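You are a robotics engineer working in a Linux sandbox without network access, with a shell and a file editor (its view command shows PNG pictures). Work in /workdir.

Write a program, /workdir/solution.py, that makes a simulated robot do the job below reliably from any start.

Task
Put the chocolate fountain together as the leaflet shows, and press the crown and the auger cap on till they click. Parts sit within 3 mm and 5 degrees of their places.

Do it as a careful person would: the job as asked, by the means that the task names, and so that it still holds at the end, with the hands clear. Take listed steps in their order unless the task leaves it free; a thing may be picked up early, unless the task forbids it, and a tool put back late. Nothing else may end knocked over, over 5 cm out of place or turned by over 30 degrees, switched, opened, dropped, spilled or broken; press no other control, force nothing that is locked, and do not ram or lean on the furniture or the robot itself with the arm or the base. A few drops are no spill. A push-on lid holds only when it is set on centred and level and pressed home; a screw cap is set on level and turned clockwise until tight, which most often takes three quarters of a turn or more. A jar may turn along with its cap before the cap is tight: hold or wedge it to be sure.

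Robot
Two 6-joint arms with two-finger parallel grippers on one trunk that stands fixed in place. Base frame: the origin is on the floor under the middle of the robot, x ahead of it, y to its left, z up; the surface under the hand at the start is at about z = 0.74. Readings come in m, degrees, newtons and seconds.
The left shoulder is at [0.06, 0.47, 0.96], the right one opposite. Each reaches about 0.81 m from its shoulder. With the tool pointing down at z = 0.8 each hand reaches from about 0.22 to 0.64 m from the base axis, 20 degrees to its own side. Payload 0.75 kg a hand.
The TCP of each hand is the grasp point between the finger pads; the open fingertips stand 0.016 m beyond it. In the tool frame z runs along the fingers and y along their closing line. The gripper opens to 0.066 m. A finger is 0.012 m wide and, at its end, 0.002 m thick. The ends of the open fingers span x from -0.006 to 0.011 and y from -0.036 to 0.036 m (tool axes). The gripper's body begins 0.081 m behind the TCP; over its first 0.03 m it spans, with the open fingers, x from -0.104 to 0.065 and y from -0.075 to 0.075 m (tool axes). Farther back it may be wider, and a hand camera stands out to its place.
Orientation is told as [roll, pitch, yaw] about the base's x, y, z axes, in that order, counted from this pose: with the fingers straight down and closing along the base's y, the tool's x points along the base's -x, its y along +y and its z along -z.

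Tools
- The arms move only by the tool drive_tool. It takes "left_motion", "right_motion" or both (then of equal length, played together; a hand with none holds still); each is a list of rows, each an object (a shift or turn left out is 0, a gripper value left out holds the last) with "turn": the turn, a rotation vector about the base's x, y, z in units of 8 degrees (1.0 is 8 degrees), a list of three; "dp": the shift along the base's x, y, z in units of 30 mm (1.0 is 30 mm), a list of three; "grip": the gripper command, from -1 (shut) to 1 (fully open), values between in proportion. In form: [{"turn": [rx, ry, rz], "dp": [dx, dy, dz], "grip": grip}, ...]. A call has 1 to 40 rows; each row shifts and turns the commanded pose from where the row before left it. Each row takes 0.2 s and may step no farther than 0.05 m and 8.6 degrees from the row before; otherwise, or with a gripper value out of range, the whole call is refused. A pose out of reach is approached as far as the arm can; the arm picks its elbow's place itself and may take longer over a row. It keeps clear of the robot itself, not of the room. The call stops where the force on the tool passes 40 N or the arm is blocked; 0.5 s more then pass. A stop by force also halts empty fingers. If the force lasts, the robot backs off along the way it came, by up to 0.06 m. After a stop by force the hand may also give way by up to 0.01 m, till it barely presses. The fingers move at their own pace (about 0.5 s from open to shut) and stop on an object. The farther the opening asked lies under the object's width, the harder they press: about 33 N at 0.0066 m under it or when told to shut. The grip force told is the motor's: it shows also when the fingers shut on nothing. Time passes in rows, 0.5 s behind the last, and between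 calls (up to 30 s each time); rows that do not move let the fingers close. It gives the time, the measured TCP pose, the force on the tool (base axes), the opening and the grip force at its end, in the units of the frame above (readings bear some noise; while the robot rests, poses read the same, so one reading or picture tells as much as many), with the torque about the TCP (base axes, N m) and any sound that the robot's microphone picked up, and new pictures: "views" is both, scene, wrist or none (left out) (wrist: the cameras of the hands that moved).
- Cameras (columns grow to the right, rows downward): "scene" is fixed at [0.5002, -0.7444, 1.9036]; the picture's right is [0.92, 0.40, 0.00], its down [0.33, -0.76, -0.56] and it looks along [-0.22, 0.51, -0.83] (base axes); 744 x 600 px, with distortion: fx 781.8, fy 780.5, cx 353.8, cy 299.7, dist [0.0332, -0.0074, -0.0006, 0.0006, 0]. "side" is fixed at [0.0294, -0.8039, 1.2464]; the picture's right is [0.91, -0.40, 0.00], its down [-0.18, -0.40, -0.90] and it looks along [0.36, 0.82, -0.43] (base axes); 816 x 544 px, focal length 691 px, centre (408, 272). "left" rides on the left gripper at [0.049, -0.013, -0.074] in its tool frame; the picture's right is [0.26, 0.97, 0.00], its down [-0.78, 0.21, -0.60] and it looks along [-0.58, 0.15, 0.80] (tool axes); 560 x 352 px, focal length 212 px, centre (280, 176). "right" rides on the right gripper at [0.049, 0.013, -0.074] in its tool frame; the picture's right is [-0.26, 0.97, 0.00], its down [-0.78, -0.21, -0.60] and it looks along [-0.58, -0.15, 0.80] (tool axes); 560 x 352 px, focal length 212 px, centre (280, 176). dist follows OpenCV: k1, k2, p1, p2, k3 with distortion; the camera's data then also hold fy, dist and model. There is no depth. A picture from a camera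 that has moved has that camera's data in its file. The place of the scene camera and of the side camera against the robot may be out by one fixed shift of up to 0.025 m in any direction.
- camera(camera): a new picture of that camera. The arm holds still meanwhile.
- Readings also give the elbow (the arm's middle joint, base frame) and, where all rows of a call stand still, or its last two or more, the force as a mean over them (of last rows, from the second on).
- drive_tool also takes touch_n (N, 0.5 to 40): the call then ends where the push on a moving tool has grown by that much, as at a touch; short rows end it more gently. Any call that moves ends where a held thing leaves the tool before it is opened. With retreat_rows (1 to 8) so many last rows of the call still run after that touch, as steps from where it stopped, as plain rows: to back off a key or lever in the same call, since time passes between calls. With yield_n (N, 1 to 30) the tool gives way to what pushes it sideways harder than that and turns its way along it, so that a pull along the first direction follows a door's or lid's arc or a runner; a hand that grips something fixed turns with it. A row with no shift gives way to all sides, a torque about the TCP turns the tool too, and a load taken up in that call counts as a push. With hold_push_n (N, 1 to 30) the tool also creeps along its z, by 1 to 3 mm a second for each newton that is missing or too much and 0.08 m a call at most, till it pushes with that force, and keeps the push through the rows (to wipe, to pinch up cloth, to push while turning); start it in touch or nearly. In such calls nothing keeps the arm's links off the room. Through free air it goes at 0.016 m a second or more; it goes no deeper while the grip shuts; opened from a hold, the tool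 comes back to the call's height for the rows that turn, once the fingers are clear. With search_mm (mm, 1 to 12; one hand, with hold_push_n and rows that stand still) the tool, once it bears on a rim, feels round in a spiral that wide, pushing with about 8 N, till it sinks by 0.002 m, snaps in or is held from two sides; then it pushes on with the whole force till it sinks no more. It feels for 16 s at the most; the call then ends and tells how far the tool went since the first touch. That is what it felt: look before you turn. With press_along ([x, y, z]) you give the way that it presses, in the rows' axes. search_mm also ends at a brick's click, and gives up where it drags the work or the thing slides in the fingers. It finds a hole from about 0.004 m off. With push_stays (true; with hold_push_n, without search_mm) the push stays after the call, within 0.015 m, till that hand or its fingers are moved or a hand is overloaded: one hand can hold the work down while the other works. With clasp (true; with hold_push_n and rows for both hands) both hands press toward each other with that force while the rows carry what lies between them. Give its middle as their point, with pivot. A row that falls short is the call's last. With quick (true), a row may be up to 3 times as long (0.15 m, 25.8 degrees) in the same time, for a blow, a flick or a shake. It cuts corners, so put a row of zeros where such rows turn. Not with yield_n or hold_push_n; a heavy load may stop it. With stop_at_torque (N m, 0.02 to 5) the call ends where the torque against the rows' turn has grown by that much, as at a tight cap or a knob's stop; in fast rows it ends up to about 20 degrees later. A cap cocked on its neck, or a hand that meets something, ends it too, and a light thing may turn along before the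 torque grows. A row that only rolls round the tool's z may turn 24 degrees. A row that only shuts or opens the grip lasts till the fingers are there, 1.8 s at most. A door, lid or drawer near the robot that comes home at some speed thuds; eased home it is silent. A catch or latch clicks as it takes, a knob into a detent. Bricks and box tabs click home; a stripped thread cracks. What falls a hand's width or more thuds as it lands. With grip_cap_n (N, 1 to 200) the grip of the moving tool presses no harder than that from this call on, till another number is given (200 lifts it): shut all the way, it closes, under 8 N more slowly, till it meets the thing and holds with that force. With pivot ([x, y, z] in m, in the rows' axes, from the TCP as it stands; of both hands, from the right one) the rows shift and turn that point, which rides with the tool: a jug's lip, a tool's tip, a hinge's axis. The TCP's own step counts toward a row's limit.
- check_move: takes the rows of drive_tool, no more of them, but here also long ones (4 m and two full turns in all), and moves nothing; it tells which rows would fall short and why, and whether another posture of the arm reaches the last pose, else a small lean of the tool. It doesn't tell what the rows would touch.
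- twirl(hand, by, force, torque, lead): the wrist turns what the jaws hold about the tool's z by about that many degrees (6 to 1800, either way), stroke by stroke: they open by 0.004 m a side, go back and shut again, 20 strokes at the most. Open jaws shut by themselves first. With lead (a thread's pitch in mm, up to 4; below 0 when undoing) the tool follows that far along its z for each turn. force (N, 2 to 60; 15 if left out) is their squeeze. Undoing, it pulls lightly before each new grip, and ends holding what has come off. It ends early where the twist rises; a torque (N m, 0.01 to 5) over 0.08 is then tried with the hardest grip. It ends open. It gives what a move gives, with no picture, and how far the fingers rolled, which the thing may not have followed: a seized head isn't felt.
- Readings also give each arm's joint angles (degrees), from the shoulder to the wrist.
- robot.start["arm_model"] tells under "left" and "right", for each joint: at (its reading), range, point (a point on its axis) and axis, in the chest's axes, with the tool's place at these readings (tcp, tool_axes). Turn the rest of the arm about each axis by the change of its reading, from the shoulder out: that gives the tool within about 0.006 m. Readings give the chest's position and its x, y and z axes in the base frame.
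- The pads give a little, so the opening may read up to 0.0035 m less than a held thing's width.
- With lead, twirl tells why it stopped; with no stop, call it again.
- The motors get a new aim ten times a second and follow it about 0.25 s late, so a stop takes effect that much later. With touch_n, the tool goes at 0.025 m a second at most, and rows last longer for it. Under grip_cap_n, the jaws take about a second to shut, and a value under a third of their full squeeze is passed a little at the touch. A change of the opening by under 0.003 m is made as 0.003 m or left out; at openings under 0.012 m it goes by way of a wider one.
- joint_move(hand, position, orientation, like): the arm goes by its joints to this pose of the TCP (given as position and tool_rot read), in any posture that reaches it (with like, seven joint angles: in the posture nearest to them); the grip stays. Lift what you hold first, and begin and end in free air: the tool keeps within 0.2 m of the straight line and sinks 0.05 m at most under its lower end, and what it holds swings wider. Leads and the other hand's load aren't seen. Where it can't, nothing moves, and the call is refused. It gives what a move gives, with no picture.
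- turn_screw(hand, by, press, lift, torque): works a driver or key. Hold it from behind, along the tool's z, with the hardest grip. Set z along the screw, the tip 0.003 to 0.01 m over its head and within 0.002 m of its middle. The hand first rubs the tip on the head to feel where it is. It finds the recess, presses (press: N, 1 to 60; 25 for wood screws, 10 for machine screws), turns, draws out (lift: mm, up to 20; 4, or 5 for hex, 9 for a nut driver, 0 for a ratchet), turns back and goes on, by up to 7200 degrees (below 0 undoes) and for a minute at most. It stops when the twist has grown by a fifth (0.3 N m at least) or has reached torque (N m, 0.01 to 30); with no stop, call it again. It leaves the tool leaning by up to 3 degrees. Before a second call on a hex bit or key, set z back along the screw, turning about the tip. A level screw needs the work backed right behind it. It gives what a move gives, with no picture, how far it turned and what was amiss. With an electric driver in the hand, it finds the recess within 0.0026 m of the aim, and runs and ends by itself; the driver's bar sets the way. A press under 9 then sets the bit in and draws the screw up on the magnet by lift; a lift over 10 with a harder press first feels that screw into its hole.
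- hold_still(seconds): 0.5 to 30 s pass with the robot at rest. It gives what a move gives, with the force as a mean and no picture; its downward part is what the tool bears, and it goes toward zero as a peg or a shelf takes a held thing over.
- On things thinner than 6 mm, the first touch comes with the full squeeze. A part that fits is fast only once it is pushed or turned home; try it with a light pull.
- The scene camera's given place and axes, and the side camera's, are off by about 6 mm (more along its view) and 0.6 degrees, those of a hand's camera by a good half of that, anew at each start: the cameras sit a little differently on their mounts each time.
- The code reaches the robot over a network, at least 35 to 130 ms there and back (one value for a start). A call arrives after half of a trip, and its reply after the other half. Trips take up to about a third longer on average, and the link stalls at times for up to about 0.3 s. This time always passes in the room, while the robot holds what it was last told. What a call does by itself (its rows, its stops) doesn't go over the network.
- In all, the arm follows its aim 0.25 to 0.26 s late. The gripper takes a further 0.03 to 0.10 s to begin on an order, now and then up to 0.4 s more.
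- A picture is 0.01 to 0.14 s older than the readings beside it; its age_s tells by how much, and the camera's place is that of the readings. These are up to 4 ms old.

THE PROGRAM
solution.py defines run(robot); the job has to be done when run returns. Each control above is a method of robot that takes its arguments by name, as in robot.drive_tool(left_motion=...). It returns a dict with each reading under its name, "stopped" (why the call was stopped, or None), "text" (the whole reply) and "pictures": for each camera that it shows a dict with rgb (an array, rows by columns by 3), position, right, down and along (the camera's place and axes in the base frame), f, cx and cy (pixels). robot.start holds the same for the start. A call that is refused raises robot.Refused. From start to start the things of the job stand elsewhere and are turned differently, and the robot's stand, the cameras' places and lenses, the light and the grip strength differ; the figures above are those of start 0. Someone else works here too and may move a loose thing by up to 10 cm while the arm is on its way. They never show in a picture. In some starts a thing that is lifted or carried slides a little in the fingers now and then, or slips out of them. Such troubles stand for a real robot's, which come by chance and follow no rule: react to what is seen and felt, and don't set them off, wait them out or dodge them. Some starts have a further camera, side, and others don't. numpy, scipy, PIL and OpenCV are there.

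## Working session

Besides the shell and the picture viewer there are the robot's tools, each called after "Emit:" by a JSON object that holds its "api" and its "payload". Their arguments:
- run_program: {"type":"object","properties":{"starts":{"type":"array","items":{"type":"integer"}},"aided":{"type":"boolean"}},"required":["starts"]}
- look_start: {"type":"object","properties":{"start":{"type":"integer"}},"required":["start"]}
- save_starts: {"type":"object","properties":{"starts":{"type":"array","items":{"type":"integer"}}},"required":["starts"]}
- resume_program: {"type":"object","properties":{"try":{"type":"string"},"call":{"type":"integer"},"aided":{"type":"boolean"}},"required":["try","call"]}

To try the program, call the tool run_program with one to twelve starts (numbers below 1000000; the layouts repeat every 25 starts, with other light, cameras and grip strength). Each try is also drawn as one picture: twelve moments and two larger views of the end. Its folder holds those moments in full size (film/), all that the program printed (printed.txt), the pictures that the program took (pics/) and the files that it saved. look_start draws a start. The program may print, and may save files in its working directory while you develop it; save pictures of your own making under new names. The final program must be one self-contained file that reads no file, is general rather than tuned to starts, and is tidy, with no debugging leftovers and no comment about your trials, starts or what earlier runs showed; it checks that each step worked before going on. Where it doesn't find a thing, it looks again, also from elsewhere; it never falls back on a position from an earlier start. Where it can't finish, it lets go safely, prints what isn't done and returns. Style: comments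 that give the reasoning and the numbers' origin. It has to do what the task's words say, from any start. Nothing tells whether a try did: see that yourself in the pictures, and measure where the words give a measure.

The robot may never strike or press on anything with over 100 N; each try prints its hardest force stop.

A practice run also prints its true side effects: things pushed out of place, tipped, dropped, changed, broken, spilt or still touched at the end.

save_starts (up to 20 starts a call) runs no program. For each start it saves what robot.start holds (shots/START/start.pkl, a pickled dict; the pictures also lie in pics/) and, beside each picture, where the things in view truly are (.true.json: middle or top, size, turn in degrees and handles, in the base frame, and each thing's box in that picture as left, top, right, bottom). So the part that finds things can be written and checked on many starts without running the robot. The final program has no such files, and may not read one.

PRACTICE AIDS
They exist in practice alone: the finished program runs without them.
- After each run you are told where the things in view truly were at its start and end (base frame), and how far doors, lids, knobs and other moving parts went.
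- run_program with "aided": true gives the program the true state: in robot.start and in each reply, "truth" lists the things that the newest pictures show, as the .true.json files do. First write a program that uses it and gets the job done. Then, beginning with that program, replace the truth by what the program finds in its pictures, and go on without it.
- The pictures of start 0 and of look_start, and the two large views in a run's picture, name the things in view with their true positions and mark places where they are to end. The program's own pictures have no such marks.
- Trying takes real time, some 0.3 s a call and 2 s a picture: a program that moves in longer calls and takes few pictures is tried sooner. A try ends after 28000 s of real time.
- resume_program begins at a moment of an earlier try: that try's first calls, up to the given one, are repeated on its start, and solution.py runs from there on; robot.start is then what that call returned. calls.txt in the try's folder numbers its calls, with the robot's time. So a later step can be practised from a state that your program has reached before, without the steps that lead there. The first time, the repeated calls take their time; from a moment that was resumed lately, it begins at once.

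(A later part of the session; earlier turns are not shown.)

```bash
cd /workdir; head -c 29000 src/h_job.py
```

```text
# ---------------------------------------------------------------------------
# The job
# ---------------------------------------------------------------------------

# Stops from which a hand looks over its half of the table: bearing, distance from the shoulder, tilt.
FIRST_LOOK = [(12, 0.22, 0), (45, 0.24, 0), (64, 0.36, 5), (60, 0.47, 0), (58, 0.42, 30), (38, 0.33, 22), (12, 0.3, 15)]
SECOND_LOOK = [(-12, 0.25, 10), (18, 0.37, 0), (40, 0.43, 0), (50, 0.5, 15), (78, 0.45, 5), (70, 0.31, 15)]
PARKED = 15, 0.22, 1.07   # bearing, distance and height at which a hand is out of the other one's way
# Where the idle hand may watch from: its tilt, and its distance from the fountain's axis along the fingers.
WATCH_POINTS = [(50, 0.135), (42, 0.15), (50, 0.165), (35, 0.17), (42, 0.19), (28, 0.19), (28, 0.23), (18, 0.25)]


def loosen(held, shift, turn):
    """Allow a held part to have slid and pivoted between the pads by about this much."""
    lever = np.eye(6)
    lever[:3, 3:] = np.cross(np.eye(3), held.t - PAD).T
    cov = lever @ np.diag(np.r_[shift, shift / 2, shift, [turn] * 3] ** 2) @ lever.T
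    if isinstance(held.shape, Screw):
        cov[3:, 3:] += 0.2 ** 2 * np.outer(held.R[:, 2], held.R[:, 2])
    held.expect(cov)


def leant(attitude):
    """The attitude rolled so that what was upright in the hand leans 17 degrees to the left, or as far as it can."""
    return attitude - [0, np.arcsin(min(0.7, np.sin(17 * DEG) / np.sin(attitude[0]))), 0]


class Job:
    """One hand fetches and fits a part while the other one watches from the side."""

    def __init__(self, robot):
        self.rig, self.room = Rig(robot), Room()
        self.arms = self.rig.arms
        self.arm, self.grasp, self.held = self.arms[0], None, None   # the working arm, and the part in its hand
        self.base_seen, self.done = False, 0

    def idle(self):
        return self.arms[self.arms.index(self.arm) - 1]

    # --- getting about

    def travel(self, arm, place, attitude, point=TCP, opening=None):
        """Take a point of the tool to a place, high enough to pass over everything."""
        load, width = self.held if arm is self.arm else None, opening or arm.opening()
        path, clearance = self.room.route(arm, arm.meant(point), (place, attitude), point, width, load)
        if clearance < LEAST:
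            raise Trouble(f"the {arm.name} hand has no free way")
        arm.attitude = attitude
        arm.follow(path, opening)

    def park(self, arm):
        if np.linalg.norm(arm.meant()[0] - arm.around(*PARKED)) > 0.02:
            self.travel(arm, arm.around(*PARKED), LEVEL, opening=None if self.held and arm is self.arm else WIDEST)

    def withdraw(self, arm):
        """From wherever a hand has ended, take it up into free air and begin anew there."""
        loaded = self.held is not None and arm is self.arm
        if not loaded and arm.where()[2] < 1.05 and self.base_seen:
            arm.grip(min(WIDEST, arm.opening() + 18 * MM))
        point = self.held.t if loaded else TCP
        arm.shift(max(0, 1.025 + 0.035 * (not loaded) - arm.where(point)[2]) * UP)
        R, t = arm.pose()
        attitude = self.level() if loaded else np.r_[min(np.arccos(-R[2, 2]), 0.7), 0, 0]
        away = (t - arm.shoulder)[:2]
        reach = np.clip(np.linalg.norm(away), *(np.array([0.22, 0.4]) + HAND * np.sin(attitude[0])))
        arm.swing(np.r_[arm.shoulder[:2] + reach * unit(away), max(t[2], 1.08)], attitude)

    # --- looking

    def survey(self):
        """Look over the table with the empty hands for the base and the loose parts; if need be, twice."""
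        names = [step.name for step in STEPS[len(self.room.mounted):]]
        z = 1.04 + 0.03 * (len(self.room.mounted) > 1)   # over the leaflets, and over the auger once that stands
        views = []
        for arm in self.arms:   # the offsets change with the posture
            arm.recalibrate(arm.survey_offset)
        for stops in (FIRST_LOOK, SECOND_LOOK):
            for arm in self.arms:
                arm.move(arm.around(*PARKED), LEVEL, opening=WIDEST)
                for bearing, away, tilt in stops:
                    arm.move(arm.around(bearing, away, z), np.array([tilt * DEG, 0, 0]))
                    views.append(arm.look())
                arm.move(arm.around(*PARKED), LEVEL)
            if self.locate(views, names, thorough=stops is SECOND_LOOK):
                break

    def locate(self, views, names, thorough):
        """Find the base, the named parts and the arms' offsets in the views.  Gives whether all parts are clear."""
        room, before = self.room, self.room.base.t
        self.rig.doubt = Rig.FIRST_DOUBT / (9 if self.base_seen else 1)
        if not find_base(views, room.base, room.mounted, *(([before], 0.02) if self.base_seen else ([], 0.12))):
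            room.base.t = before
            if thorough:
                raise Trouble("the base is not to be seen")
            return False
        # The parts that are found at first bring the views into line, so that all can be found.
        for least, everywhere, reaches in ((0.35, False, (6, 5, 4, 3, 2)), (0.42, thorough, (3, 2, 1.5))):
            parts = find_parts(views, names, room.fountain(), least, everywhere)
            for body in parts:
                on_table(body)
            fit = Calibration(views, room.base, room.fountain() + parts, [], reaches, FAR_VIEWS)
        fit.accept()
        for arm in self.arms:
            arm.survey_offset = arm.offset
        clear = [body for body in parts if body.merit > CLEAR]
        room.widen(clear)
        # What isn't clear now stays where it was last seen; a doubtful match isn't followed in among the other things.
        others, room.loose = room.loose + [body for body in parts if room.bounds(body.t[None]) > 0], list(clear)
        for body in others:
            if room.count(body.name) < names.count(body.name) and all(apart(body, b) > 0 for b in room.loose):
                room.loose.append(body)
        room.widen(room.loose)
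        room.bare, self.base_seen = Chart(views, *WORK_AREA).bare(0.025), True
        return len(clear) + sum(map(room.on_fountain, room.loose)) == len(names)

    def watch(self, step, point=None):
        """Bring the idle hand to where it sees the step's guide, clear of everything and of the working hand.

        That one may have a `point` of its tool to take down the guide.
        """
        arm, room, attitude, path = self.idle(), self.room, self.arm.attitude, [self.arm.goal]
        if point is not None:
            path = self.arm.line(*((self.on_axis(step, z), attitude) for z in (step.over + 40, step.seat)), point)[0]
            if step.guide == 2:
                path.append(backward(self.arm.shoulder, self.on_axis(step, step.mouth), leant(attitude), point)[0])
        working = cKDTree(np.vstack(sweep(self.arm, path, WIDEST, self.held)))
        best = ENOUGH, None, None
        for tilt, away in WATCH_POINTS:
            attitude = np.array([tilt * DEG, 0, 0])
            q, within = backward(arm.shoulder, self.on_axis(step, max(step.seat, step.mouth - 50)), attitude, away * UP)
            if within and best[0] < 20 * MM and not straight([q]):
                gap = min(room.clearance(arm, [q], WIDEST),
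                          working.query(np.vstack(sweep(arm, [q], WIDEST)))[0].min() - 10 * MM)
                best = max(best, (gap, q, attitude), key=lambda option: option[0])
        if best[1] is not None:
            place = forward(arm.shoulder, best[1])[1]
            if np.linalg.norm(arm.meant()[0] - place) > 0.015:
                self.travel(arm, place, best[2], opening=WIDEST)

    def look_both(self):
        """A picture from each hand, the working one first."""
        views = [self.arm.look(), self.idle().look()]
        views[0].fingers = views[1].fingers = views[0].fingers + views[1].fingers
        return views

    def observe(self, views, more=()):
        """Fit the fountain, these further bodies and the arms' offsets to close pictures."""
        for view in views:
            # The offsets change with the posture and the load, those of the wrist most.
            moved = min(1, np.linalg.norm(view.read - view.arm.seen_at) / 0.5) + 0.05
            joints = 6 * self.arms.index(view.arm) + np.arange(6)
            self.rig.doubt[joints, joints] += moved * np.radians([0.06, 0.1, 0.1, 0.25, 0.25, 0.25]) ** 2
            view.arm.seen_at = view.read
        self.rig.doubt[[12, 13], [12, 13]] += (0.2 * MM) ** 2
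        fountain = self.room.fountain()
        for reaches in ((8, 6, 4, 3, 2, 1.5), (14, 11, 8, 6, 4, 3, 2, 1.5)):
            fit = Calibration(views, self.room.base, fountain + list(more), self.room.loose, reaches, NEAR_VIEWS)
            lost = [view for view in views if fit.missed(fountain, view)]
            if not lost:
                break
            for view in lost:   # the play in a nearly straight wrist can roll a picture by two degrees
                rolls = 6 * self.arms.index(view.arm) + np.array([3, 5])
                self.rig.doubt[rolls, rolls] += (1.5 * DEG) ** 2
        if fit.support(fountain)[1] < 0.25:
            raise Trouble("the fountain is not where it was")
        fit.accept()
        return fit

    def still_held(self):
        """Whether the opening says that the part is still between the fingers."""
        return self.arm.opening() > (HOLDS[self.held.name].width - 8) * MM

    def see_held(self, view, shift, turn):
        """Find the part in its hand's picture, for it may have slid or pivoted.  Gives the share of its edges seen."""
        held, others = self.held, self.room.fountain()
        if not self.still_held():
            raise Trouble(f"the {held.name} is gone from the hand")

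        def fitted(*reaches):
            fit = Fit([view], [held], others, (*reaches, 6, 4, 3, 2, 1.5))
            return fit.merit(), fit.support()[1], held.R, held.t

        held.parent, R, t = view.tool, held.R, held.t
        loosen(held, shift, turn)
        best = first = fitted(8)
        # A long part may slide far down without leaving the fingers, and most of its outline stays the same.
        is_long = held.shape.height > 0.1
        if first[1] < 0.45 or is_long:
            for angle in np.arange(-32, 33, 8) * DEG if first[1] < 0.45 else [0]:
                for drop in np.arange(0, 61 if is_long else 1, 12) * MM:
                    held.R = rot_y(angle) @ R
                    held.t = PAD + rot_y(angle) @ (t - PAD) - drop * held.R[:, 2]
                    axes = view.tool.R
                    shifts = lattice((axes[:, 0], 12 * MM, MM), (axes[:, 2], 12 * MM, MM))
                    held.t = held.t + best_shift([view], held, others, shifts, blur=2.0)[0] @ axes
                    loosen(held, 2 * MM, 4 * DEG)
                    best = max(best, fitted(), key=lambda tried: tried[0])
            held.R, held.t = (best if best[0] > first[0] + 8 else first)[2:]
            loosen(held, 2 * MM, 2 * DEG)
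        return best[1]

    def measure(self, shift=0.7 * MM, turn=0.7 * DEG):
        """Find out how the held part stands to the fountain."""
        views = self.look_both()
        self.see_held(views[0], shift, turn)
        self.observe(views, [self.held])

    # --- taking a part and letting go of it

    def fetch(self, step):
        """Take the step's part; first make room if the hand can't get at it."""
        if not self.room.count(step.name):
            raise Trouble(f"the {step.name} is not to be seen")
        cleared = False
        for _ in range(6):
            grasp = grasp_for(self.room, self.arms, step)
            cramped = gap_of(grasp) < ENOUGH and not cleared
            move = cramped and way_out(self.room, self.arms, step, max(LEAST, gap_of(grasp) + 2 * MM))
            if not (move or grasp):
                raise Trouble(f"no hand can get at the {step.name}")
            if not self.approach(move[0] if move else grasp):
                continue
            if not move:
                return self.pick(grasp)
            self.pick(move[0])
            self.set_down(move[1])
            cleared = True
        raise Trouble(f"the {step.name} is elsewhere at each look")

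    def approach(self, grasp):
        """Find a part again from close by, as this hand sees it.  Gives whether the grasp still suits it."""
        body, room, place, axis = grasp.body, self.room, grasp.place(), grasp.body.R[:, 2]
        self.arm = grasp.arm
        room.tried.append(grasp)
        self.park(self.idle())
        self.travel(self.arm, grasp.hover(), grasp.attitude, PAD, open_for(body.name))
        if find_again(self.arm.look(), body, [other for other in room.bodies() if other is not body]) < 0.35:
            room.loose.remove(body)
            raise Trouble(f"the {body.name} is not where it was")
        # The hands' own errors stay under 10 mm; beyond that the part has been moved, and may still be moving.
        return np.linalg.norm((grasp.place() - place)[:2]) < 12 * MM and axis @ body.R[:, 2] > np.cos(10 * DEG)

    def pick(self, grasp):
        """Close in on a part, grip and lift it, and check by the opening and a picture that it is held."""
        arm, body, room = grasp.arm, grasp.body, self.room
        back = (grasp.hover() - grasp.place()) / 3
        arm.settle(grasp.place() + back / 2, grasp.attitude, PAD, 2 * MM, back=back)
        arm.move(grasp.place(), point=PAD, step=0.004, free=False)   # the fingertips may meet the table
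        arm.grip(0)
        room.loose.remove(body)
        # The pads give by up to 3.5 mm.
        if not -6 < arm.opening() / MM - HOLDS[body.name].width < 3:
            raise Trouble(f"the fingers didn't close well on the {body.name}")
        R, t = arm.pose()
        self.grasp, self.held = grasp, Frame(R.T @ body.R, R.T @ (body.t - t), shape=body.shape)
        self.held.name = body.name
        self.held.t[1] -= (self.held.t + grasp.height * self.held.R[:, 2])[1]   # the fingers centre it
        arm.move(arm.meant(PAD)[0] + 0.04 * UP, point=PAD, step=0.012)
        if self.see_held(arm.look(), 2 * MM, 3 * DEG) < 0.3:
            arm.move(grasp.place(), point=PAD, step=0.008, free=False)
            self.release()
            raise Trouble(f"what the fingers took doesn't look like the {body.name}")
        if lies(body):   # it is set upright over the middle of the table, above everything
            self.travel(arm, arm.around(55, easy_reach(self.level()), 1.04 + grasp.height), self.level(), PAD)

    def release(self):
        """Let go and back off along the fingers.  Gives the part's frame as it was left."""
        R, t = self.arm.pose()
        body = Frame(R @ self.held.R, t + R @ self.held.t, shape=self.held.shape)
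        body.name, self.held = self.held.name, None
        self.arm.grip(open_for(body.name))
        self.arm.shift(-HOVER * R[:, 2])
        return body

    def set_down(self, grasp):
        """Stand the held part on the table; a low one that the hand can't hold upright there is left to tip flat."""
        arm, held, (tilt, _, yaw) = self.arm, self.held, grasp.attitude

        def attitude():
            return np.clip(self.level(), -0.4, [tilt + 8 * DEG, 0.4, 0]) + [0, 0, yaw]

        spot = grasp.body.t + held.shape.radius * np.sin(self.level()[0] - attitude()[0]) * UP
        self.travel(arm, spot + 0.03 * UP, attitude(), held.t)
        self.see_held(arm.look(), 2 * MM, 2 * DEG)
        arm.settle(spot + 5 * MM * UP, attitude(), held.t, 2 * MM, back=0.015 * UP)
        arm.move(spot - MM * UP, point=held.t, step=0.003, free=False)
        body = self.release()
        self.room.loose.append(standing(body.name, np.r_[body.t[:2], self.room.base.t[2]]))

    def put_back(self):
        """Stand the held part where it came from, or else on a free spot."""
        room, held = self.room, self.held
        body = standing(held.name, np.r_[self.grasp.body.t[:2], room.base.t[2]])
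        spots = [body.t] * (not room.on_fountain(self.grasp.body)) + free_spots(room, body)
        height = max(8 * MM, (PAD - held.t) @ held.R[:, 2])
        for tilt, body.t in product(np.linspace(self.level()[0], 0, 4), spots):
            grasp = best_grasp(room, [body], [(self.arm, height, tilt, 0)])
            if grasp:
                return self.set_down(grasp)
        raise Trouble(f"there is no place to put the {held.name} down")

    # --- fitting a part

    def on_axis(self, step, z):
        """The place on the axis of the step's guide at this height (mm)."""
        guide = self.room.base if step.guide is None else self.room.mounted[step.guide]
        R, t = guide.world()
        return t + R[:, 2] * (self.room.base.t[2] + z * MM - t[2])

    def foot(self):
        """The height of the held part's foot over the table, in mm."""
        return (self.arm.where(self.held.t)[2] - self.room.base.t[2]) / MM

    def level(self):
        """The hand's attitude at which the held part is upright."""
        return np.array(upright(self.held.R[:, 2]))

    def centre(self, step, z, aside, above=3 * MM):
        """Bring the held part upright and onto the axis at this height."""
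        self.arm.settle(self.on_axis(step, z), self.level(), self.held.t, aside, above)

    def thread(self, step):
        """Carry the part over its guide and get it on."""
        if lowering(self.room, self.arm, step, self.level(), self.held.t)[3] <= 0:
            raise Trouble(f"the {step.name} sits too far askew in the hand")
        self.travel(self.arm, self.on_axis(step, step.over + 12), self.level(), self.held.t)
        self.watch(step, self.held.t)
        self.measure(2 * MM, 2 * DEG)
        if step.over > step.mouth:
            self.centre(step, step.over + 5, 2 * MM)
        # Each move ends about a millimetre off, and the bores have no more play than that.  So the
        # part is tried a little (mm) beyond the axis, short of it and to either side, until it slips on.
        for beyond, left in ((0, 0), (0, 0), (1, 0), (-1, 0), (0, 0.8), (0, -0.8), (2, 0), (-2, 0)):
            self.centre(step, step.mouth + 6, 2.5 * MM)   # out of touch, for the guide gives way to a touch
            self.measure()
            (self.hook if step.guide == 2 else self.dip)(step, beyond, left)
            if self.foot() < step.mouth - 2.5:
                return
        raise Trouble(f"the {step.name} doesn't go on")

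    def near_mouth(self, step, beyond, left, over):
        """The place so many mm from the mouth of the step's guide, as seen from the working arm."""
        outward = unit((self.room.base.t - self.arm.shoulder) * [1, 1, 0])
        return self.on_axis(step, step.mouth + over) + (beyond * outward + left * np.cross(UP, outward)) * MM

    def dip(self, step, beyond, left):
        """Lower the part a little; if it lands on the guide's end, the soft arm presses with no more than 3 N."""
        self.arm.settle(self.near_mouth(step, beyond, left, 4), self.level(), self.held.t, 0.7 * MM)
        self.arm.move(self.near_mouth(step, beyond, left, -7), point=self.held.t, step=0.004, free=False)

    def hook(self, step, beyond, left):
        """Put a ring onto the tower, on which it has only 0.4 mm of play.

        The ring leans to the left and dips its low side past the tower's edge.
        Moved to the right, it takes the tower's top along in its hollow, as
        the tower stands loosely.  Set upright then, it is bound to be centred.
        """
        level = self.level()
        leaning = leant(level)
        # At a quarter of the height that the lean gives its high side, the ring reaches round without resting on top.
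        over = SHAPES["tower"].rz[4, 0] / MM * np.sin(level[0]) * np.sin(level[1] - leaning[1]) / 4
        self.arm.settle(self.near_mouth(step, beyond, left + 4, over), leaning, self.held.t, 1.5 * MM, 0.9 * MM)
        for aside, z, share in ((-4.5, over + 0.5, 1), (-3.5, -3.5, 0.2), (0, -7, 0)):
            self.arm.move(self.near_mouth(step, beyond, left + aside, z), level + share * (leaning - level),
                          self.held.t, step=0.003, free=False)

    def lower(self, step):
        """Let the part down to its seat in short stages; where it sticks, centre it anew."""
        stalls = 0
        while self.foot() > step.seat + 1.5 and stalls < 4:
            before = self.foot()
            goal = max(before - 12, step.seat - 5)
            self.arm.move(self.on_axis(step, goal), self.level(), self.held.t, 0.007, free=False)
            if self.foot() < step.seat + 1.5:
                break
            if before - self.foot() > 0.4 * (before - goal):
                self.arm.learn()
                continue
            stalls += 1
            self.measure()
            if self.foot() < step.seat + 2.5:
                break
            if stalls < 4:
                self.centre(step, self.foot() + 3, 0.7 * MM, 2 * MM)
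        if self.foot() > max(step.mouth - 8, step.seat + 2.5):
            raise Trouble(f"the {step.name} sticks at the top")

    def find_on_guide(self, step, body, views):
        """Put a part that has left the hand where the views show it.  Gives the share of its edges seen."""
        fountain, tried = self.room.fountain(), []
        level = rot_z(np.arctan2(body.R[1, 0] - body.R[0, 1], body.R[0, 0] + body.R[1, 1]))
        left_at = max(step.seat, (body.t[2] - self.room.base.t[2]) / MM)
        # Mostly it is on its seat or has stuck on the way down.  If it fell, it may hang aslant on the
        # guide's end, or lie on the bowl's floor.  Each pose: height, axes, and how far aside to search.
        sliding = [(z, level, 2) for z in np.arange(step.seat, left_at + 8, 10)]
        leans = [lean for lean in across(48 * DEG, 12 * DEG) if np.linalg.norm(lean) < 51 * DEG]
        fallen = [(z, rot(lean) @ level, 14) for z in {step.mouth, max(step.seat, step.mouth - 12)} for lean in leans]
        fallen += [(66, level, 56)] * (step.name == "bearing")
        for poses, grain, reaches in ((sliding, MM, (3, 2, 1.5)), (fallen, 2 * MM, (4, 4, 3, 2, 1.5))):
            for z, body.R, aside in poses:
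                body.t = self.on_axis(step, z)
                shifts = across(aside * MM, grain) + lattice((UP, 6 * MM, grain))[:, None]
                align(views, body, fountain, shifts.reshape(-1, 3))
                leeway(body, grain, 3 * MM, 3 * DEG * grain / MM)
                fit = Fit(views, [body], fountain, reaches)
                tried.append((fit.merit(), fit.support()[1], body.R, body.t))
            _, share, body.R, body.t = max(tried, key=lambda t: t[0])
            if share > 0.52:
                break
        return share

    def inspect(self, step, body):
        """Look for a part that is in no hand.  On its seat it counts as mounted, elsewhere on the fountain as loose."""
        room, views = self.room, self.look_both()
        if self.find_on_guide(step, body, views) < 0.4:
            return
        body.parent, body.t = room.base, body.t - room.base.t
        leeway(body, MM, 3 * MM, 3 * DEG)
        self.observe(views, [body])
        if body.t[2] > (step.seat + 3.5) * MM or np.hypot(*body.t[:2]) > 4 * MM or body.R[2, 2] < np.cos(8 * DEG):
            room.take_off(body)
        else:   # on its seat it is upright and centred but for its play
            body.R, body.t = rot_z(np.arctan2(body.R[1, 0], body.R[0, 0])), step.seat * MM * UP
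            leeway(body, 0.3 * MM, 0.3 * MM, 0.15 * DEG)
            room.mounted.append(body)

    def search_fountain(self, step):
        """Look from both sides for a part that has got lost on the way, for it may have fallen onto the fountain."""
        for self.arm in self.arms:
            self.watch(step)
        self.observe(self.look_both())
        self.inspect(step, standing(step.name, self.on_axis(step, step.mouth)))

    def press(self, step):
        """Press the topmost part home with the nearer arm's empty hand; in a grip it would slide before it clicked."""
        how = PRESSES[step.name]
        arm = min(self.arms, key=lambda arm: np.linalg.norm(arm.shoulder - self.room.base.t))
        if arm is not self.arm:
            self.park(self.arm)
            self.arm = arm
        top, over = step.seat + how.height, self.on_axis(step, step.over + 28)
        # The more upright the fingers, the less the wrist gives.
        attitudes = np.radians([[tilt, 0, 0] for tilt in how.tilts])
        attitude = max(attitudes, key=lambda attitude: backward(arm.shoulder, over + 0.01 * UP, attitude, how.point)[1])
        self.travel(arm, over, attitude, how.point, how.opening * MM)
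        self.watch(step, how.point)
        self.observe(self.look_both())
        arm.settle(self.on_axis(step, top + 4), attitude, how.point, MM)
        arm.move(self.on_axis(step, top - 4), point=how.point, step=0.004, free=False)
        arm.push(how.point, 42)
        arm.move(over, point=how.point, step=0.012)
        if not self.rig.clicked:
            if step.name == "cap":   # once it has missed its catch, it clicks only when put on anew
                self.room.take_off(self.room.mounted.pop())
            raise Trouble(f"the {step.name} doesn't click")

    # --- the whole job

    def advance(self):
        """Do what is left of the next step."""
        step = STEPS[self.done]
        needed = sum(later.name == step.name for later in STEPS[len(self.room.mounted):])
        if self.grasp and self.room.count(step.name) < needed:
            self.search_fountain(step)
        if len(self.room.mounted) == self.done:
            self.fetch(step)
            self.thread(step)
            self.lower(step)
            self.inspect(step, self.release())
        if len(self.room.mounted) == self.done:
            raise Trouble(f"the {step.name} is not on its seat")
        self.grasp = None
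        if step.name in PRESSES and not self.rig.clicked:
            self.press(step)
        self.done, self.room.tried, self.rig.clicked = self.done + 1, [], False

    def recover(self):
        """Get the hands clear and empty."""
        if self.held and not self.still_held():
            self.release()
        for arm in (self.idle(), self.arm):
            self.withdraw(arm)
        if self.held:
            self.put_back()
            self.park(self.arm)

    def work(self):
        """Do the steps in turn.  After any trouble, begin the step anew with a look over the table."""
        troubles = 0
        while self.done < len(STEPS) and troubles < 8:
            try:
                if troubles or not self.base_seen:
                    self.recover()
                    self.survey()
                self.advance()
                troubles = 0
            except Trouble as trouble:
                print(f"Step {self.done + 1}: {trouble}.")
                troubles += 1
        if self.done < len(STEPS):
            with suppress(Trouble):
                self.recover()
            print("Not done: " + ", ".join(step.name for step in STEPS[self.done:]) + ".")
        for arm in self.arms:
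            with suppress(Trouble):
                self.park(arm)


def run(robot):
    Job(robot).work()
```

```bash
cd /workdir; cat dev/lie1.py; echo ------; cat dev/lie2.py; echo ------; cat dev/e11.py; ls /tmp/lie; for s in 1 7 8 12 21 23; do echo "== $s"; cat runs/033_start$s/printed.txt | head -20; done
```

```text
"""dump the surveys that follow a drop: lie1.py run -> /tmp/lie/run_k.pkl"""
import sys,os
run_=sys.argv[1]
os.environ['SOL']=f'/workdir/runs/{run_}/solution.py'; os.environ['NOTES']='/dev/null'
exec(open('/workdir/dev/play.py').read())
Fit.__init__=_init
os.makedirs('/tmp/lie',exist_ok=True)
old=Job.locate; n=[0]; seen={}
def grab(s,views,names,thorough):
    T=None
    for l in TAPE.L[:TAPE.i+1]:
        for t in l[2].get('truth',[]):
            if _NAME.get(t['name'])==STEPS[s.done].name: T=t
    key=s.done,thorough; seen[key]=seen.get(key,0)+1
    if T and T.get('tilt',0)>20 and seen[key]<=2:
        pics=[p for l in TAPE.L[1:TAPE.i+1] if l[0]=='camera' for p in l[2]['pictures'].values()][-len(views):]
        save_state(s,f'/tmp/lie/{run_}_{n[0]}.state')
        pickle.dump(dict(pics=pics,views=[(v.arm.name,v.tool.R,v.tool.t,v.read,v.fingers[1].t[1]*2) for v in views],names=names,truth=T,thorough=thorough),open(f'/tmp/lie/{run_}_{n[0]}.pkl','wb')); n[0]+=1
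        print(run_,n[0],len(views),T,flush=True)
    if n[0]>=3 or seen[key]>2: raise Done
    return old(s,views,names,thorough=thorough)
Job.locate=grab
play(run_)
------
import sys,os
os.environ['NOTES']='/dev/null'
exec(open('/workdir/dev/play.py').read())
Fit.__init__=_init
def load(f):
    d=pickle.load(open(f+'.pkl','rb')); job=load_state(f+'.state',None); views=[]
    for p,(n,R,t,read,w) in zip(d['pics'],d['views']):
        arm=[a for a in job.arms if a.name==n][0]; tool=Frame(R,t); v=View(dict(p,rgb=cv2.imdecode(p['rgb'],1)),Frame(*arm.mount,parent=tool))
        v.arm,v.tool,v.fingers,v.read=arm,tool,fingers(tool,w),read; views.append(v)
    return job,views,d
def true_body(d,job):
    T=d['truth']; return lying(_NAME[T['name']],np.r_[T['centre'][:2],TABLE],(T['yaw']-90)*DEG)
if __name__=='__main__':
  for f in sys.argv[1:]:
    job,views,d=load('/tmp/lie/'+f); name=_NAME[d['truth']['name']]
    job.locate(views,[n for n in d['names'] if n!=name],thorough=False)
    known=job.room.bodies(); chart=Chart(views,*WORK_AREA); tb=true_body(d,job)
    print('##',f,d['truth']['centre'],d['truth']['yaw'])
    for b in chart.streaks(name,6,known)+[tb]:
        m0=middle_of(b); h0=np.arctan2(b.R[1,2],b.R[0,2]); sighting(views,b,known,15*MM)
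        print('  ',mm(m0[:2]),round(h0/DEG),'->',mm(middle_of(b)),round(np.arctan2(b.R[1,2],b.R[0,2])/DEG),'%.2f'%b.merit,'apart',mm(min(apart(b,o) for o in known)),'bounds',mm(job.room.bounds(middle_of(b)[None])))
    vs=facing(views,tb,5); on_table(tb); F=Fit(vs,[tb],known,(3,2,1.5))
    L=chart.layer(22)
    mont([overlay(F,v,500) for v in vs]+[(np.dstack([L[...,WOOD]]*3)*255).astype(np.uint8)[::-1,::-1]],3,'/workdir/pics/l_%s.png'%f,1,['']*6)
------

STEPS[:] = [STEPS[i] for i in (0, 1, 2, 9)]; PRESSES.clear()
_thread = Job.thread; _dropped = set()
def _thr(self, step):
    if self.done not in _dropped and self.done > 0:
        _dropped.add(self.done); rs = np.random.RandomState(int(self.rig.reading['time_s'] * 10)); arm = self.arm
        path, _ = self.room.route(arm, arm.meant(self.held.t), (self.on_axis(step, step.over + 12), self.level()), self.held.t, arm.opening(), self.held)
        k = rs.randint(1, 7)
        arm.follow(path[:k])
        try: arm.follow(path[k:k + 3], arm.opening() + 12 * MM)
        except Trouble: pass
        arm.attitude = arm.attitude * [1, 1, 0]
        arm.grip(0); arm.look(); self.rig.call('hold_still', seconds=3); self.rig.call('camera', camera='scene')
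        note('  DROPPED', k, mm(arm.opening()), [(t['centre'], t.get('tilt'), t['yaw']) for t in _true(self, step.name)])
        if not self.still_held(): raise Trouble('test drop')
    _thread(self, step)
Job.thread = _thr
033_start12_0.pkl
033_start12_0.state
033_start12_1.pkl
033_start12_1.state
033_start12_2.pkl
033_start12_2.state
033_start1_0.pkl
033_start1_0.state
033_start1_1.pkl
033_start1_1.state
033_start1_2.pkl
033_start1_2.state
033_start21_0.pkl
033_start21_0.state
033_start21_1.pkl
033_start21_1.state
033_start21_2.pkl
033_start21_2.state
033_start23_0.pkl
033_start23_0.state
033_start23_1.pkl
033_start23_1.state
033_start23_2.pkl
033_start23_2.state
033_start7_0.pkl
033_start7_0.state
033_start7_1.pkl
033_start7_1.state
033_start7_2.pkl
033_start7_2.state
033_start8_0.pkl
033_start8_0.state
033_start8_1.pkl
033_start8_1.state
== 1
Step 2: test drop.
Step 3: test drop.
Step 3: the tower is not where it was.
Step 3: the tower is not where it was.
Step 3: the tower is not where it was.
Step 3: the tower is not where it was.
Step 3: the tower is not where it was.
Step 3: the tower is not to be seen.
Step 3: the tower is not where it was.
Not done: tower, cap.
== 7
Step 2: test drop.
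Step 2: no hand can get at the auger.
Step 2: no hand can get at the auger.
Step 2: no hand can get at the auger.
Step 2: no hand can get at the auger.
Step 2: no hand can get at the auger.
Step 2: no hand can get at the auger.
Step 2: no hand can get at the auger.
Not done: auger, tower, cap.
== 8
Step 2: test drop.
Step 3: test drop.
Step 4: test drop.
== 12
Step 2: test drop.
Step 3: test drop.
Step 3: the right arm was stopped (stopped in row 34 (right hand): the force on the tool passed its limit at 40 N (the readings are from after the stop); the commanded pose is now the measured one).
Step 3: the right arm was stopped (stopped in row 4 (right hand): the force on the tool passed its limit at 40 N (the readings are from after the stop); the commanded pose is now the measured one).
Step 3: the tower is not where it was.
Step 3: the tower is not to be seen.
Step 3: the tower is not where it was.
Step 3: the tower is not where it was.
Step 3: the tower is not where it was.
Not done: tower, cap.
== 21
Step 2: test drop.
Step 3: test drop.
Step 3: the tower is not to be seen.
Step 3: the tower is not to be seen.
Step 3: the tower is not to be seen.
Step 3: the tower is not to be seen.
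Step 3: the tower is not to be seen.
Step 3: the tower is not where it was.
Step 3: the tower is not to be seen.
Not done: tower, cap.
== 23
Step 2: test drop.
Step 3: test drop.
Step 3: the tower is not where it was.
Step 3: the tower is not where it was.
Step 3: the fingers didn't close well on the tower.
Step 4: test drop.
```

```bash
cd /workdir; cat dev/build.sh dev/final.sh dev/n.sh; cat dev/ed.py; ls dev; cat dev/rec.py 2>/dev/null | head -150
```

```text
#!/bin/sh
# build.sh [experiment [run call]]: development build with a recorder
cd /workdir; cat src/[a-y]_*.py ${1:+dev/$1.py} dev/rec.py > solution.py
[ -n "$2" ] && echo "RESUME = ('$2', $3)" >> solution.py
python -m py_compile solution.py
#!/bin/sh
cd /workdir; cat src/[a-y]_*.py | python -c "import sys; sys.stdout.write(sys.stdin.read().rstrip()+'\n')" > solution.py; python -m py_compile solution.py; awk 'length>120' solution.py; wc -l solution.py; md5sum solution.py
#!/bin/sh
# n.sh run [from-pattern]: compact notes
grep -v "in hand" /workdir/runs/$1/notes.txt | sed -e 's/| fountain.*//' -e 's/stopped in row.*limit/FORCE/' -e 's/(the readings.*//' | cut -c1-150 | sed -n "/${2:-.}/,\$p"
def sub(path, old, new):
    path='/workdir/src/'+path if '/' not in path else path
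    s=open(path).read(); assert s.count(old)==1,(path,old,s.count(old)); open(path,'w').write(s.replace(old,new))
def between(path, first, last, new):
    path='/workdir/src/'+path if '/' not in path else path
    s=open(path).read(); assert s.count(first)==1,(first,s.count(first)); a=s.index(first); b=s.index(last,a+1) if last else len(s); open(path,'w').write(s[:a]+new+s[b:])
aims.py
ba.py
build.sh
calls.py
det1.py
e1.py
e10.py
e11.py
e2.py
e3.py
e4.py
e5.py
e6.py
e7.py
e8.py
e9.py
ed.py
err1.pkl
err1.py
err2.py
explib.py
final.sh
fing0.py
fing1.py
fing2.py
fing3.py
fing4.py
fog.py
fog2.py
geo.py
geo2.py
geo3.py
geo4.py
hov.py
hov2.py
hov3.py
hov4.py
jumps.py
lie1.py
lie2.py
mont.py
mounts.py
n.sh
pic.py
plan1.py
plan2.py
plan3.py
plan4.py
plan5.py
play.py
rec.py
slide.py
slide2.py
slips.py
src_old
stat.py
surv.py
surv2.py
surv3.py
surv4.py
surv5.py
sz.py
sz2.py
t1.py
t10.py
t11.py
t2.py
t3.py
t4.py
t5.py
t6.py
t7.py
t8.py
t9.py
tr.py
vis.py
z1.py
zoom.py


# ---- development only ----
import pickle as _pk, time as _time, traceback as _tb, os as _os, sys as _sys
RESUME = None
_G = globals()
def _ids():
    d = {'shape:' + k: v for k, v in SHAPES.items()}
    d.update({'finger:%d%d' % (s, i): FINGER_BLOCKS[s][i] for s in (-1, 1) for i in (0, 1)})
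    d.update({'class:' + k: v for k, v in _G.items() if isinstance(v, type) and v.__module__ == Frame.__module__})
    return d
def save_state(job, path):
    ids = {id(v): k for k, v in _ids().items()}; ids[id(job.rig.robot)] = 'robot'
    class P(_pk.Pickler):
        def persistent_id(s, o): return ids.get(id(o)) or ('none' if isinstance(o, (View, Fit)) else None)
        def reducer_override(s, o):
            if id(type(o)) in ids: return (object.__new__, (type(o),), o.__dict__) if hasattr(o, '__dict__') and not isinstance(o, tuple) else (type(o), tuple(o))
            return NotImplemented
    pics = job.rig.reading.pop('pictures', None)
    with open(path, 'wb') as f: P(f).dump(job)
    job.rig.reading['pictures'] = pics
def load_state(path, robot):
    ids = _ids(); ids['robot'] = robot; ids['none'] = None
    class U(_pk.Unpickler):
        def persistent_load(s, k): return ids[k]
    with open(path, 'rb') as f: return U(f).load()
def checkpoint(job):
    r = job.rig.robot
    if isinstance(r, Rec):
        n = len(r.log) - 1 + r.first; save_state(job, 'state_%d.pkl' % n)
class Rec:
    def __init__(s, robot):
        s.r = robot; s.start = robot.start; s.Refused = robot.Refused; s.log = [('start', {}, s.pack(robot.start))]; s.first = 0
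    def pack(s, r):
        r = dict(r)
        if r.get('pictures'): r['pictures'] = {k: dict(p, rgb=cv2.imencode('.png', np.asarray(p['rgb']))[1]) for k, p in r['pictures'].items()}
        return r
    def __getattr__(s, n):
        def f(**k):
            r = getattr(s.r, n)(**k); s.log.append((n, k, s.pack(r))); return r
        return f
    def save(s): _pk.dump(s.log, open('log.pkl', 'wb'))
_main = run
def run(robot):
    r = Rec(robot)
    try:
        if RESUME:
            r.first = RESUME[1]; load_state('/workdir/runs/%s/state_%d.pkl' % RESUME, r).work()
        else: _main(r)
    except (Exception, SystemExit): _tb.print_exc()
    finally: r.save()

# ---- notes ----
_NAME={'fountain base':'base','auger bearing':'bearing','fountain auger':'auger','fountain tower':'tower','tier spacer':'spacer','fountain crown':'crown','auger cap':'cap'}
_notes=[None]; _last={}
def note(*a,end='\n'):
    if _notes[0] is None: _notes[0]=open(_os.environ.get('NOTES','notes.txt'),'w')
    print(*a,file=_notes[0],flush=True,end=end)
def mm(v): return np.round(np.asarray(v)*1e3,1).tolist()
def lean(R): return np.round(R[:2,2]/DEG,1).tolist()
def sup(f,bodies=None,view=None):
    M=[m for m in f.matches if m['body'] in (bodies or f.bodies) and view in (None,m['view'])]
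    n=sum(len(m['rest']) for m in M); return '%.2f/%d'%(sum((m['clear']*np.exp(-(m['rest']/.8)**2)).sum() for m in M)/max(n,1),n)
def _true(job,name): return [t for t in job.rig.reading.get('truth',[]) if _NAME.get(t['name'],t['name'])==name]
def _rel(job,name,near):
    T=_true(job,name); B=_true(job,'base')
    if B: _last['base']=B[0]['centre']
    if not T or 'base' not in _last: return ''
    t=min(T,key=lambda t:np.linalg.norm(np.subtract(t['centre'],near)))
    return 'true %s tilt %s'%(mm(np.subtract(t['centre'],_last['base'])+[0,0,.051-SHAPES[name].height/2]),t.get('tilt'))
def _wrap(cls,name,before=None,after=None):
    f=getattr(cls,name)
    def g(s,*a,**k):
        c=before(s,*a,**k) if before else None
        r=f(s,*a,**k)
        if after: after(s,c,r,*a,**k)
        return r
    setattr(cls,name,g)
def _calls(job): r=job.rig.robot; return len(r.log)-1+r.first if isinstance(r,Rec) else r.i+r.first
_wrap(Fit,'__init__',None,lambda s,c,r,*a,**k:_last.__setitem__('fit',s))
_wrap(Job,'advance',lambda s:(checkpoint(s),note('== [call %d] t=%.0f'%(_calls(s),s.rig.reading['time_s']),STEPS[s.done].name)))
_wrap(Job,'press',lambda s,step:(checkpoint(s),note('-- press [call %d]'%_calls(s))))
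_wrap(Job,'recover',lambda s:(note('-- recover [call %d]'%_calls(s))))
_wrap(Job,'locate',None,lambda s,c,r,views,names,**k:note('  locate',r,len(views),'views',sup(_last['fit']),'base',mm(s.room.base.t),[(b.name[:3],round(float(getattr(b,'merit',0)),2)) for b in s.room.loose],'offsets',np.round([a.offset/DEG for a in s.arms],1).tolist()))
_wrap(Job,'approach',lambda s,g:(note('  pick',g.body.name,g.arm.name,mm(g.height),np.degrees(g.attitude).round().tolist(),'room',mm(g.clearance),'at',mm(g.body.t),'LIES'*int(lies(g.body))),g.place(),g.body.R)[1:],lambda s,c,r,g:note('  hover moved',mm(g.place()-c[0]),'%.0f deg'%(np.arccos(min(1,c[1][:,2]@g.body.R[:,2]))/DEG),'merit %.2f'%_last['merit'],r))
_fa=find_again
def find_again(*a): _last['merit']=m=_fa(*a); return m
_wrap(Job,'set_down',lambda s,g:note('  set down at',mm(g.body.t)))
def _settle_before(s,target,att,point,within,*a,**k):
    p=_last.pop('pick',None)
    if p: note('  hover moved',mm(p[0].t-p[1]),sup(_last['fit']))
    return len(s.rig.robot.log) if isinstance(s.rig.robot,Rec) else 0
_wrap(Arm,'settle',_settle_before,lambda s,c,r,target,att,point,*a,**k:note('    settle z %.0f x%d'%((target[2]-TABLE)*1e3,len(s.rig.robot.log)-c if c else 0),mm(s.where(point)-target)))
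def _move_after(s,c,r,target,attitude=None,point=TCP,step=0,**k):
    if k.get('free') is False: note('    down z %.0f'%((target[2]-TABLE)*1e3),mm(s.where(point)-target),'F',s.rig.reading[s.name+'_force'])
_wrap(Arm,'move',None,_move_after)
_wrap(Job,'see_held',lambda s,*a:(s.held.R,s.held.t),lambda s,c,r,view,*a:note('  in hand',mm(s.held.t-c[1]),'turn',np.round(rotvec(s.held.R@c[0].T)/DEG,1).tolist(),'%.2f'%r,'w',mm(s.arm.opening())))
def _obs_after(s,c,f,views,more=()):
    txt=''
    for b in more:
        R,t=b.world(); txt+=' %s %s %s '%(mm(t-s.room.base.t),lean(R),_rel(s,b.name,t+b.shape.middle))+' '.join(sup(f,[b],v) for v in views)
    note('  see',txt,'| fountain',*[sup(f,s.room.fountain(),v) for v in views],'inn',*[mm(v.tool.offset()[:3]) for v in views])
_wrap(Job,'observe',None,_obs_after)
_wrap(Job,'inspect',lambda s,*a:note('  released'))
_wrap(Job,'find_on_guide',None,lambda s,c,r,step,b,v:note('  on guide %.2f'%r,mm(b.t-s.room.base.t),lean(b.R)))
_wrap(Job,'thread',lambda s,step:note('    lowering gap',mm(lowering(s.room,s.arm,step,s.level(),s.held.t)[3]),np.degrees(s.level()).round().tolist()))
def _push_before(s,point,most): _last['push']=(s.where(point),s.joints(),point,np.array(s.rig.reading[s.name+'_force']))
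_wrap(Arm,'push',_push_before,lambda s,*a:_last.pop('push',None))
def _drive_after(s,c,r,*a,**k):
    if 'push' in _last:
        p,q,point,F=_last['push']; o=unit((p-s.shoulder)*[1,1,0]); B=np.c_[o,np.cross(UP,o),UP]
        note('    push',mm((s.where(point)-p)@B),'dq',np.round((s.joints()-q)/DEG,1).tolist(),'F',np.round(np.array(s.rig.reading[s.name+'_force'])@B).tolist(),s.rig.clicked)
_wrap(Arm,'drive',None,_drive_after)
def _call_after(s,c,r,tool,**k):
    if r.get('stopped') or r.get('heard'): note('  !!',tool,r.get('stopped'),r.get('heard'))
_wrap(Rig,'call',None,_call_after)
_ti=Trouble.__init__
def _trouble(s,m): _ti(s,m); _last.pop('push',None); _last.pop('pick',None); note('  TROUBLE',m,sup(_last['fit']) if 'fit' in _last else '')
Trouble.__init__=_trouble
_route=Room.route
def _r(s,*a,**k):
    r=_route(s,*a,**k)
    if r[1]<.015: note('    tight route',mm(r[1]))
    return r
Room.route=_r


for _n in ('dip','hook'): _wrap(Job,_n,None,lambda s,c,r,step,*a:note('  DIP',step.name,s.arm.name,np.round(a,1).tolist(),'%.1f'%(s.foot()-step.mouth)))
```

```bash
cd /workdir; sh dev/n.sh 033_start23 "DROPPED" | grep -v "settle\|down z\|  see" | head -70; echo; sh dev/n.sh 033_start7 "DROPPED" | grep -v "settle\|down z\|  see" | head -12; echo;  sh dev/n.sh 033_start1 "DROPPED" | grep -v "settle\|down z\|  see" | sed -n 8,40p
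```

```text
  DROPPED 6 0.0 [([0.438, 0.16, 0.829], 0, -129.0)]
  TROUBLE test drop 0.42/100
-- recover [call 97]
  locate True 14 views 0.75/5073 base [413.5, 26.3, 740.2] [('cap', 0.85), ('tow', 0.8), ('aug', 0.67)] offsets [[-2.1, 0.1, -0.0, 3.2, -2.0, -0.7], [
== [call 136] t=169 auger
  pick auger left 120.0 [40.0, 0.0, -15.0] room 41.7 at [438.6, 156.9, 740.0] 
  hover moved [-0.2, 0.2, -0.5] 1 deg merit 0.70 True
    lowering gap 60.0 [40.0, 1.0, 0.0]
  DIP auger left [0, 0] -7.5
  released
  on guide 0.68 [0.0, -0.4, 86.0] [-0.1, 0.1]
== [call 160] t=216 tower
  pick tower left 90.0 [45.0, 0.0, 0.0] room 23.9 at [503.1, 405.5, 740.0] 
  hover moved [-0.6, 1.5, -0.0] 0 deg merit 0.84 True
    lowering gap 9.0 [45.0, 2.0, 0.0]
  !! drive_tool None thud
  DROPPED 4 0.0 [([0.476, 0.269, 0.761], 92, -42.0)]
  TROUBLE test drop 0.42/115
-- recover [call 185]
  locate False 14 views 0.73/4535 base [413.9, 26.1, 740.2] [('cap', 0.83), ('tow', 0.44)] offsets [[-2.1, 0.1, 0.0, 3.2, -2.0, -0.7], [-2.5, -0.4, -0
  locate False 26 views 0.74/7229 base [414.8, 26.4, 740.2] [('cap', 0.83), ('tow', 0.44)] offsets [[-2.0, 0.2, 0.0, 3.2, -2.1, -0.7], [-2.7, -0.4, -0
== [call 251] t=332 tower
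  pick tower right 100.8 [-7.0, -0.0, 16.0] room 20.9 at [282.7, -575.2, 760.4] LIES
  TROUBLE the tower is not where it was 0.22/88
-- recover [call 253]
  locate False 14 views 0.75/4234 base [414.9, 26.3, 740.1] [('cap', 0.83)] offsets [[-2.0, 0.2, 0.0, 3.2, -2.1, -0.6], [-2.7, -0.4, -0.0, 4.4, 3.2, -
  locate False 26 views 0.75/7224 base [415.4, 26.1, 740.0] [('cap', 0.85)] offsets [[-2.0, 0.2, -0.0, 3.2, -2.1, -0.6], [-2.7, -0.4, 0.0, 4.3, 3.2, -
== [call 318] t=443 tower
  released
  on guide 0.42 [12.1, -6.4, 227.6] [0.1, -0.1]
  pick tower right 90.0 [50.0, 0.0, 0.0] room 33.5 at [427.5, 18.9, 968.3] 
  TROUBLE the tower is not where it was 0.28/139
-- recover [call 327]
  locate False 14 views 0.75/4252 base [415.5, 26.3, 740.0] [('cap', 0.81)] offsets [[-2.0, 0.2, -0.0, 3.2, -2.1, -0.6], [-2.8, -0.4, 0.0, 4.4, 3.1, -
  locate False 26 views 0.69/8506 base [416.2, 25.8, 739.8] [('cap', 0.86), ('tow', 0.43)] offsets [[-2.0, 0.2, -0.1, 3.2, -2.0, -0.6], [-2.8, -0.4, 0
== [call 391] t=571 tower
  pick tower left 100.8 [-45.0, -0.0, -104.0] room 14.6 at [528.6, 334.0, 763.6] LIES
  hover moved [4.6, -4.8, 10.1] 5 deg merit 0.38 True
  TROUBLE the fingers didn't close well on the tower 0.33/120
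-- recover [call 399]
  locate True 14 views 0.74/5040 base [414.8, 25.4, 739.8] [('cap', 0.84), ('tow', 0.67)] offsets [[-2.0, 0.3, -0.1, 3.2, -2.2, -0.5], [-2.8, -0.4, 0.
== [call 438] t=652 tower
  pick tower left 100.8 [-47.0, -0.0, -106.0] room 12.5 at [527.6, 336.2, 762.6] LIES
  hover moved [-3.4, 0.9, 9.6] 3 deg merit 0.36 True
    lowering gap 12.0 [44.0, -0.0, 0.0]
  DIP tower left [0, 0] -8.6
  released
  on guide 0.80 [0.2, -0.8, 66.5] [0.2, 0.1]
== [call 482] t=730 cap
  pick cap right 15.0 [35.0, 0.0, 0.0] room 22.2 at [312.9, -152.4, 740.0] 
  hover moved [-9.5, 7.7, 2.2] 1 deg merit 0.74 False
  pick cap right 15.0 [35.0, 0.0, 0.0] room 17.4 at [303.2, -144.6, 742.2] 
  hover moved [7.6, -6.2, -0.2] 1 deg merit 0.83 True
    lowering gap 24.799999237060547 [33.0, -1.0, 0.0]
  DROPPED 1 0.0 [([0.319, -0.154, 0.75], 0, 96.0)]
  TROUBLE test drop 0.86/57
-- recover [call 512]
  locate True 14 views 0.77/3817 base [415.3, 26.1, 740.0] [('cap', 0.83)] offsets [[-1.9, 0.3, -0.1, 3.2, -2.1, -0.6], [-2.8, -0.4, 0.1, 4.4, 3.1, -0
== [call 551] t=809 cap
  pick cap right 15.0 [35.0, 0.0, 45.0] room 59.5 at [316.6, -155.4, 740.0] 
  hover moved [1.6, -4.2, -0.0] 0 deg merit 0.86 True
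    lowering gap 26.399999618530273 [35.0, 1.0, 0.0]
  DIP cap right [0, 0] -5.1
  released
  on guide 0.86 [-0.9, 0.5, 254.7] [-0.9, -0.6]

  DROPPED 2 0.0 [([0.459, 0.306, 0.754], 90, -31.0)]
  TROUBLE test drop 0.36/98
-- recover [call 106]
  locate False 14 views 0.76/3986 base [427.5, 36.7, 740.0] [('cap', 0.8), ('tow', 0.79)] offsets [[-1.0, 0.2, 0.4, 4.5, 0.7, 0.5], [-1.1, -0.4, 0.0, 
  locate True 26 views 0.75/8149 base [427.8, 36.1, 740.0] [('cap', 0.83), ('tow', 0.81), ('aug', 0.72)] offsets [[-1.0, 0.3, 0.4, 4.5, 0.6, 0.4], [-1
== [call 174] t=224 auger
  TROUBLE no hand can get at the auger 0.75/8149
-- recover [call 174]
  locate False 14 views 0.76/4023 base [428.0, 36.2, 740.0] [('cap', 0.81), ('tow', 0.79), ('aug', 0.72)] offsets [[-1.0, 0.3, 0.3, 4.5, 0.6, 0.4], [-
  locate True 26 views 0.75/8182 base [428.0, 36.1, 740.1] [('cap', 0.84), ('tow', 0.8), ('aug', 0.71)] offsets [[-1.0, 0.3, 0.3, 4.4, 0.6, 0.4], [-1.
== [call 238] t=335 auger
  TROUBLE no hand can get at the auger 0.75/8182

  hover moved [4.0, -0.5, 2.4] 0 deg merit 0.57 True
    lowering gap 52.5 [40.0, 2.0, 0.0]
  DIP auger left [0, 0] -6.7
  released
  on guide 0.55 [0.0, -1.4, 86.7] [0.1, 0.1]
== [call 176] t=286 tower
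  pick tower right 110.0 [45.0, 0.0, 0.0] room 35.6 at [381.1, 80.3, 740.0] 
  hover moved [0.3, -0.6, 1.4] 0 deg merit 0.64 True
    lowering gap 9.0 [45.0, -0.0, 0.0]
  !! drive_tool None thud, thud
  !! drive_tool None thud
  DROPPED 4 0.0 [([0.452, -0.074, 0.027], 92, 158.0)]
  TROUBLE test drop 0.50/91
-- recover [call 192]
  locate False 14 views 0.60/3995 base [459.2, -65.9, 740.1] [('cap', 0.66)] offsets [[-1.8, -0.3, 0.1, 2.5, -2.0, -1.0], [0.3, 0.1, -0.4, -2.8, 2.3, 
  locate False 26 views 0.61/6776 base [458.4, -66.3, 740.1] [('cap', 0.69)] offsets [[-1.8, -0.3, 0.1, 2.5, -2.0, -0.9], [0.3, 0.1, -0.4, -2.8, 2.3, 
== [call 258] t=407 tower
  released
  on guide 0.40 [-9.5, 11.2, 226.2] [0.6, -0.5]
  pick tower left 110.0 [40.0, 0.0, 0.0] room 36.4 at [449.5, -55.0, 966.4] 
    tight route 13.0
  TROUBLE the tower is not where it was 0.20/165
-- recover [call 267]
  locate False 14 views 0.60/3982 base [459.0, -65.8, 740.0] [('cap', 0.67)] offsets [[-1.8, -0.3, 0.1, 2.5, -2.0, -1.0], [0.3, 0.1, -0.4, -2.8, 2.3, 
  locate False 26 views 0.61/6796 base [458.4, -66.2, 740.1] [('cap', 0.69)] offsets [[-1.8, -0.2, 0.1, 2.5, -2.0, -1.0], [0.3, 0.1, -0.4, -2.8, 2.3, 
== [call 331] t=545 tower
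  released
  on guide 0.48 [-1.5, 14.7, 226.0] [0.4, 0.0]
  pick tower left 110.0 [50.0, 0.0, 0.0] room 41.2 at [457.7, -51.5, 966.9] 
  TROUBLE the tower is not where it was 0.28/101
-- recover [call 340]
  locate False 14 views 0.59/3987 base [459.0, -66.2, 740.0] [('cap', 0.65)] offsets [[-1.8, -0.2, 0.1, 2.5, -2.0, -1.0], [0.3, 0.1, -0.4, -2.8, 2.4, 
  locate False 26 views 0.61/6797 base [458.4, -66.7, 740.1] [('cap', 0.68)] offsets [[-1.8, -0.2, 0.0, 2.5, -2.0, -1.0], [0.2, 0.1, -0.4, -2.8, 2.4, 
```

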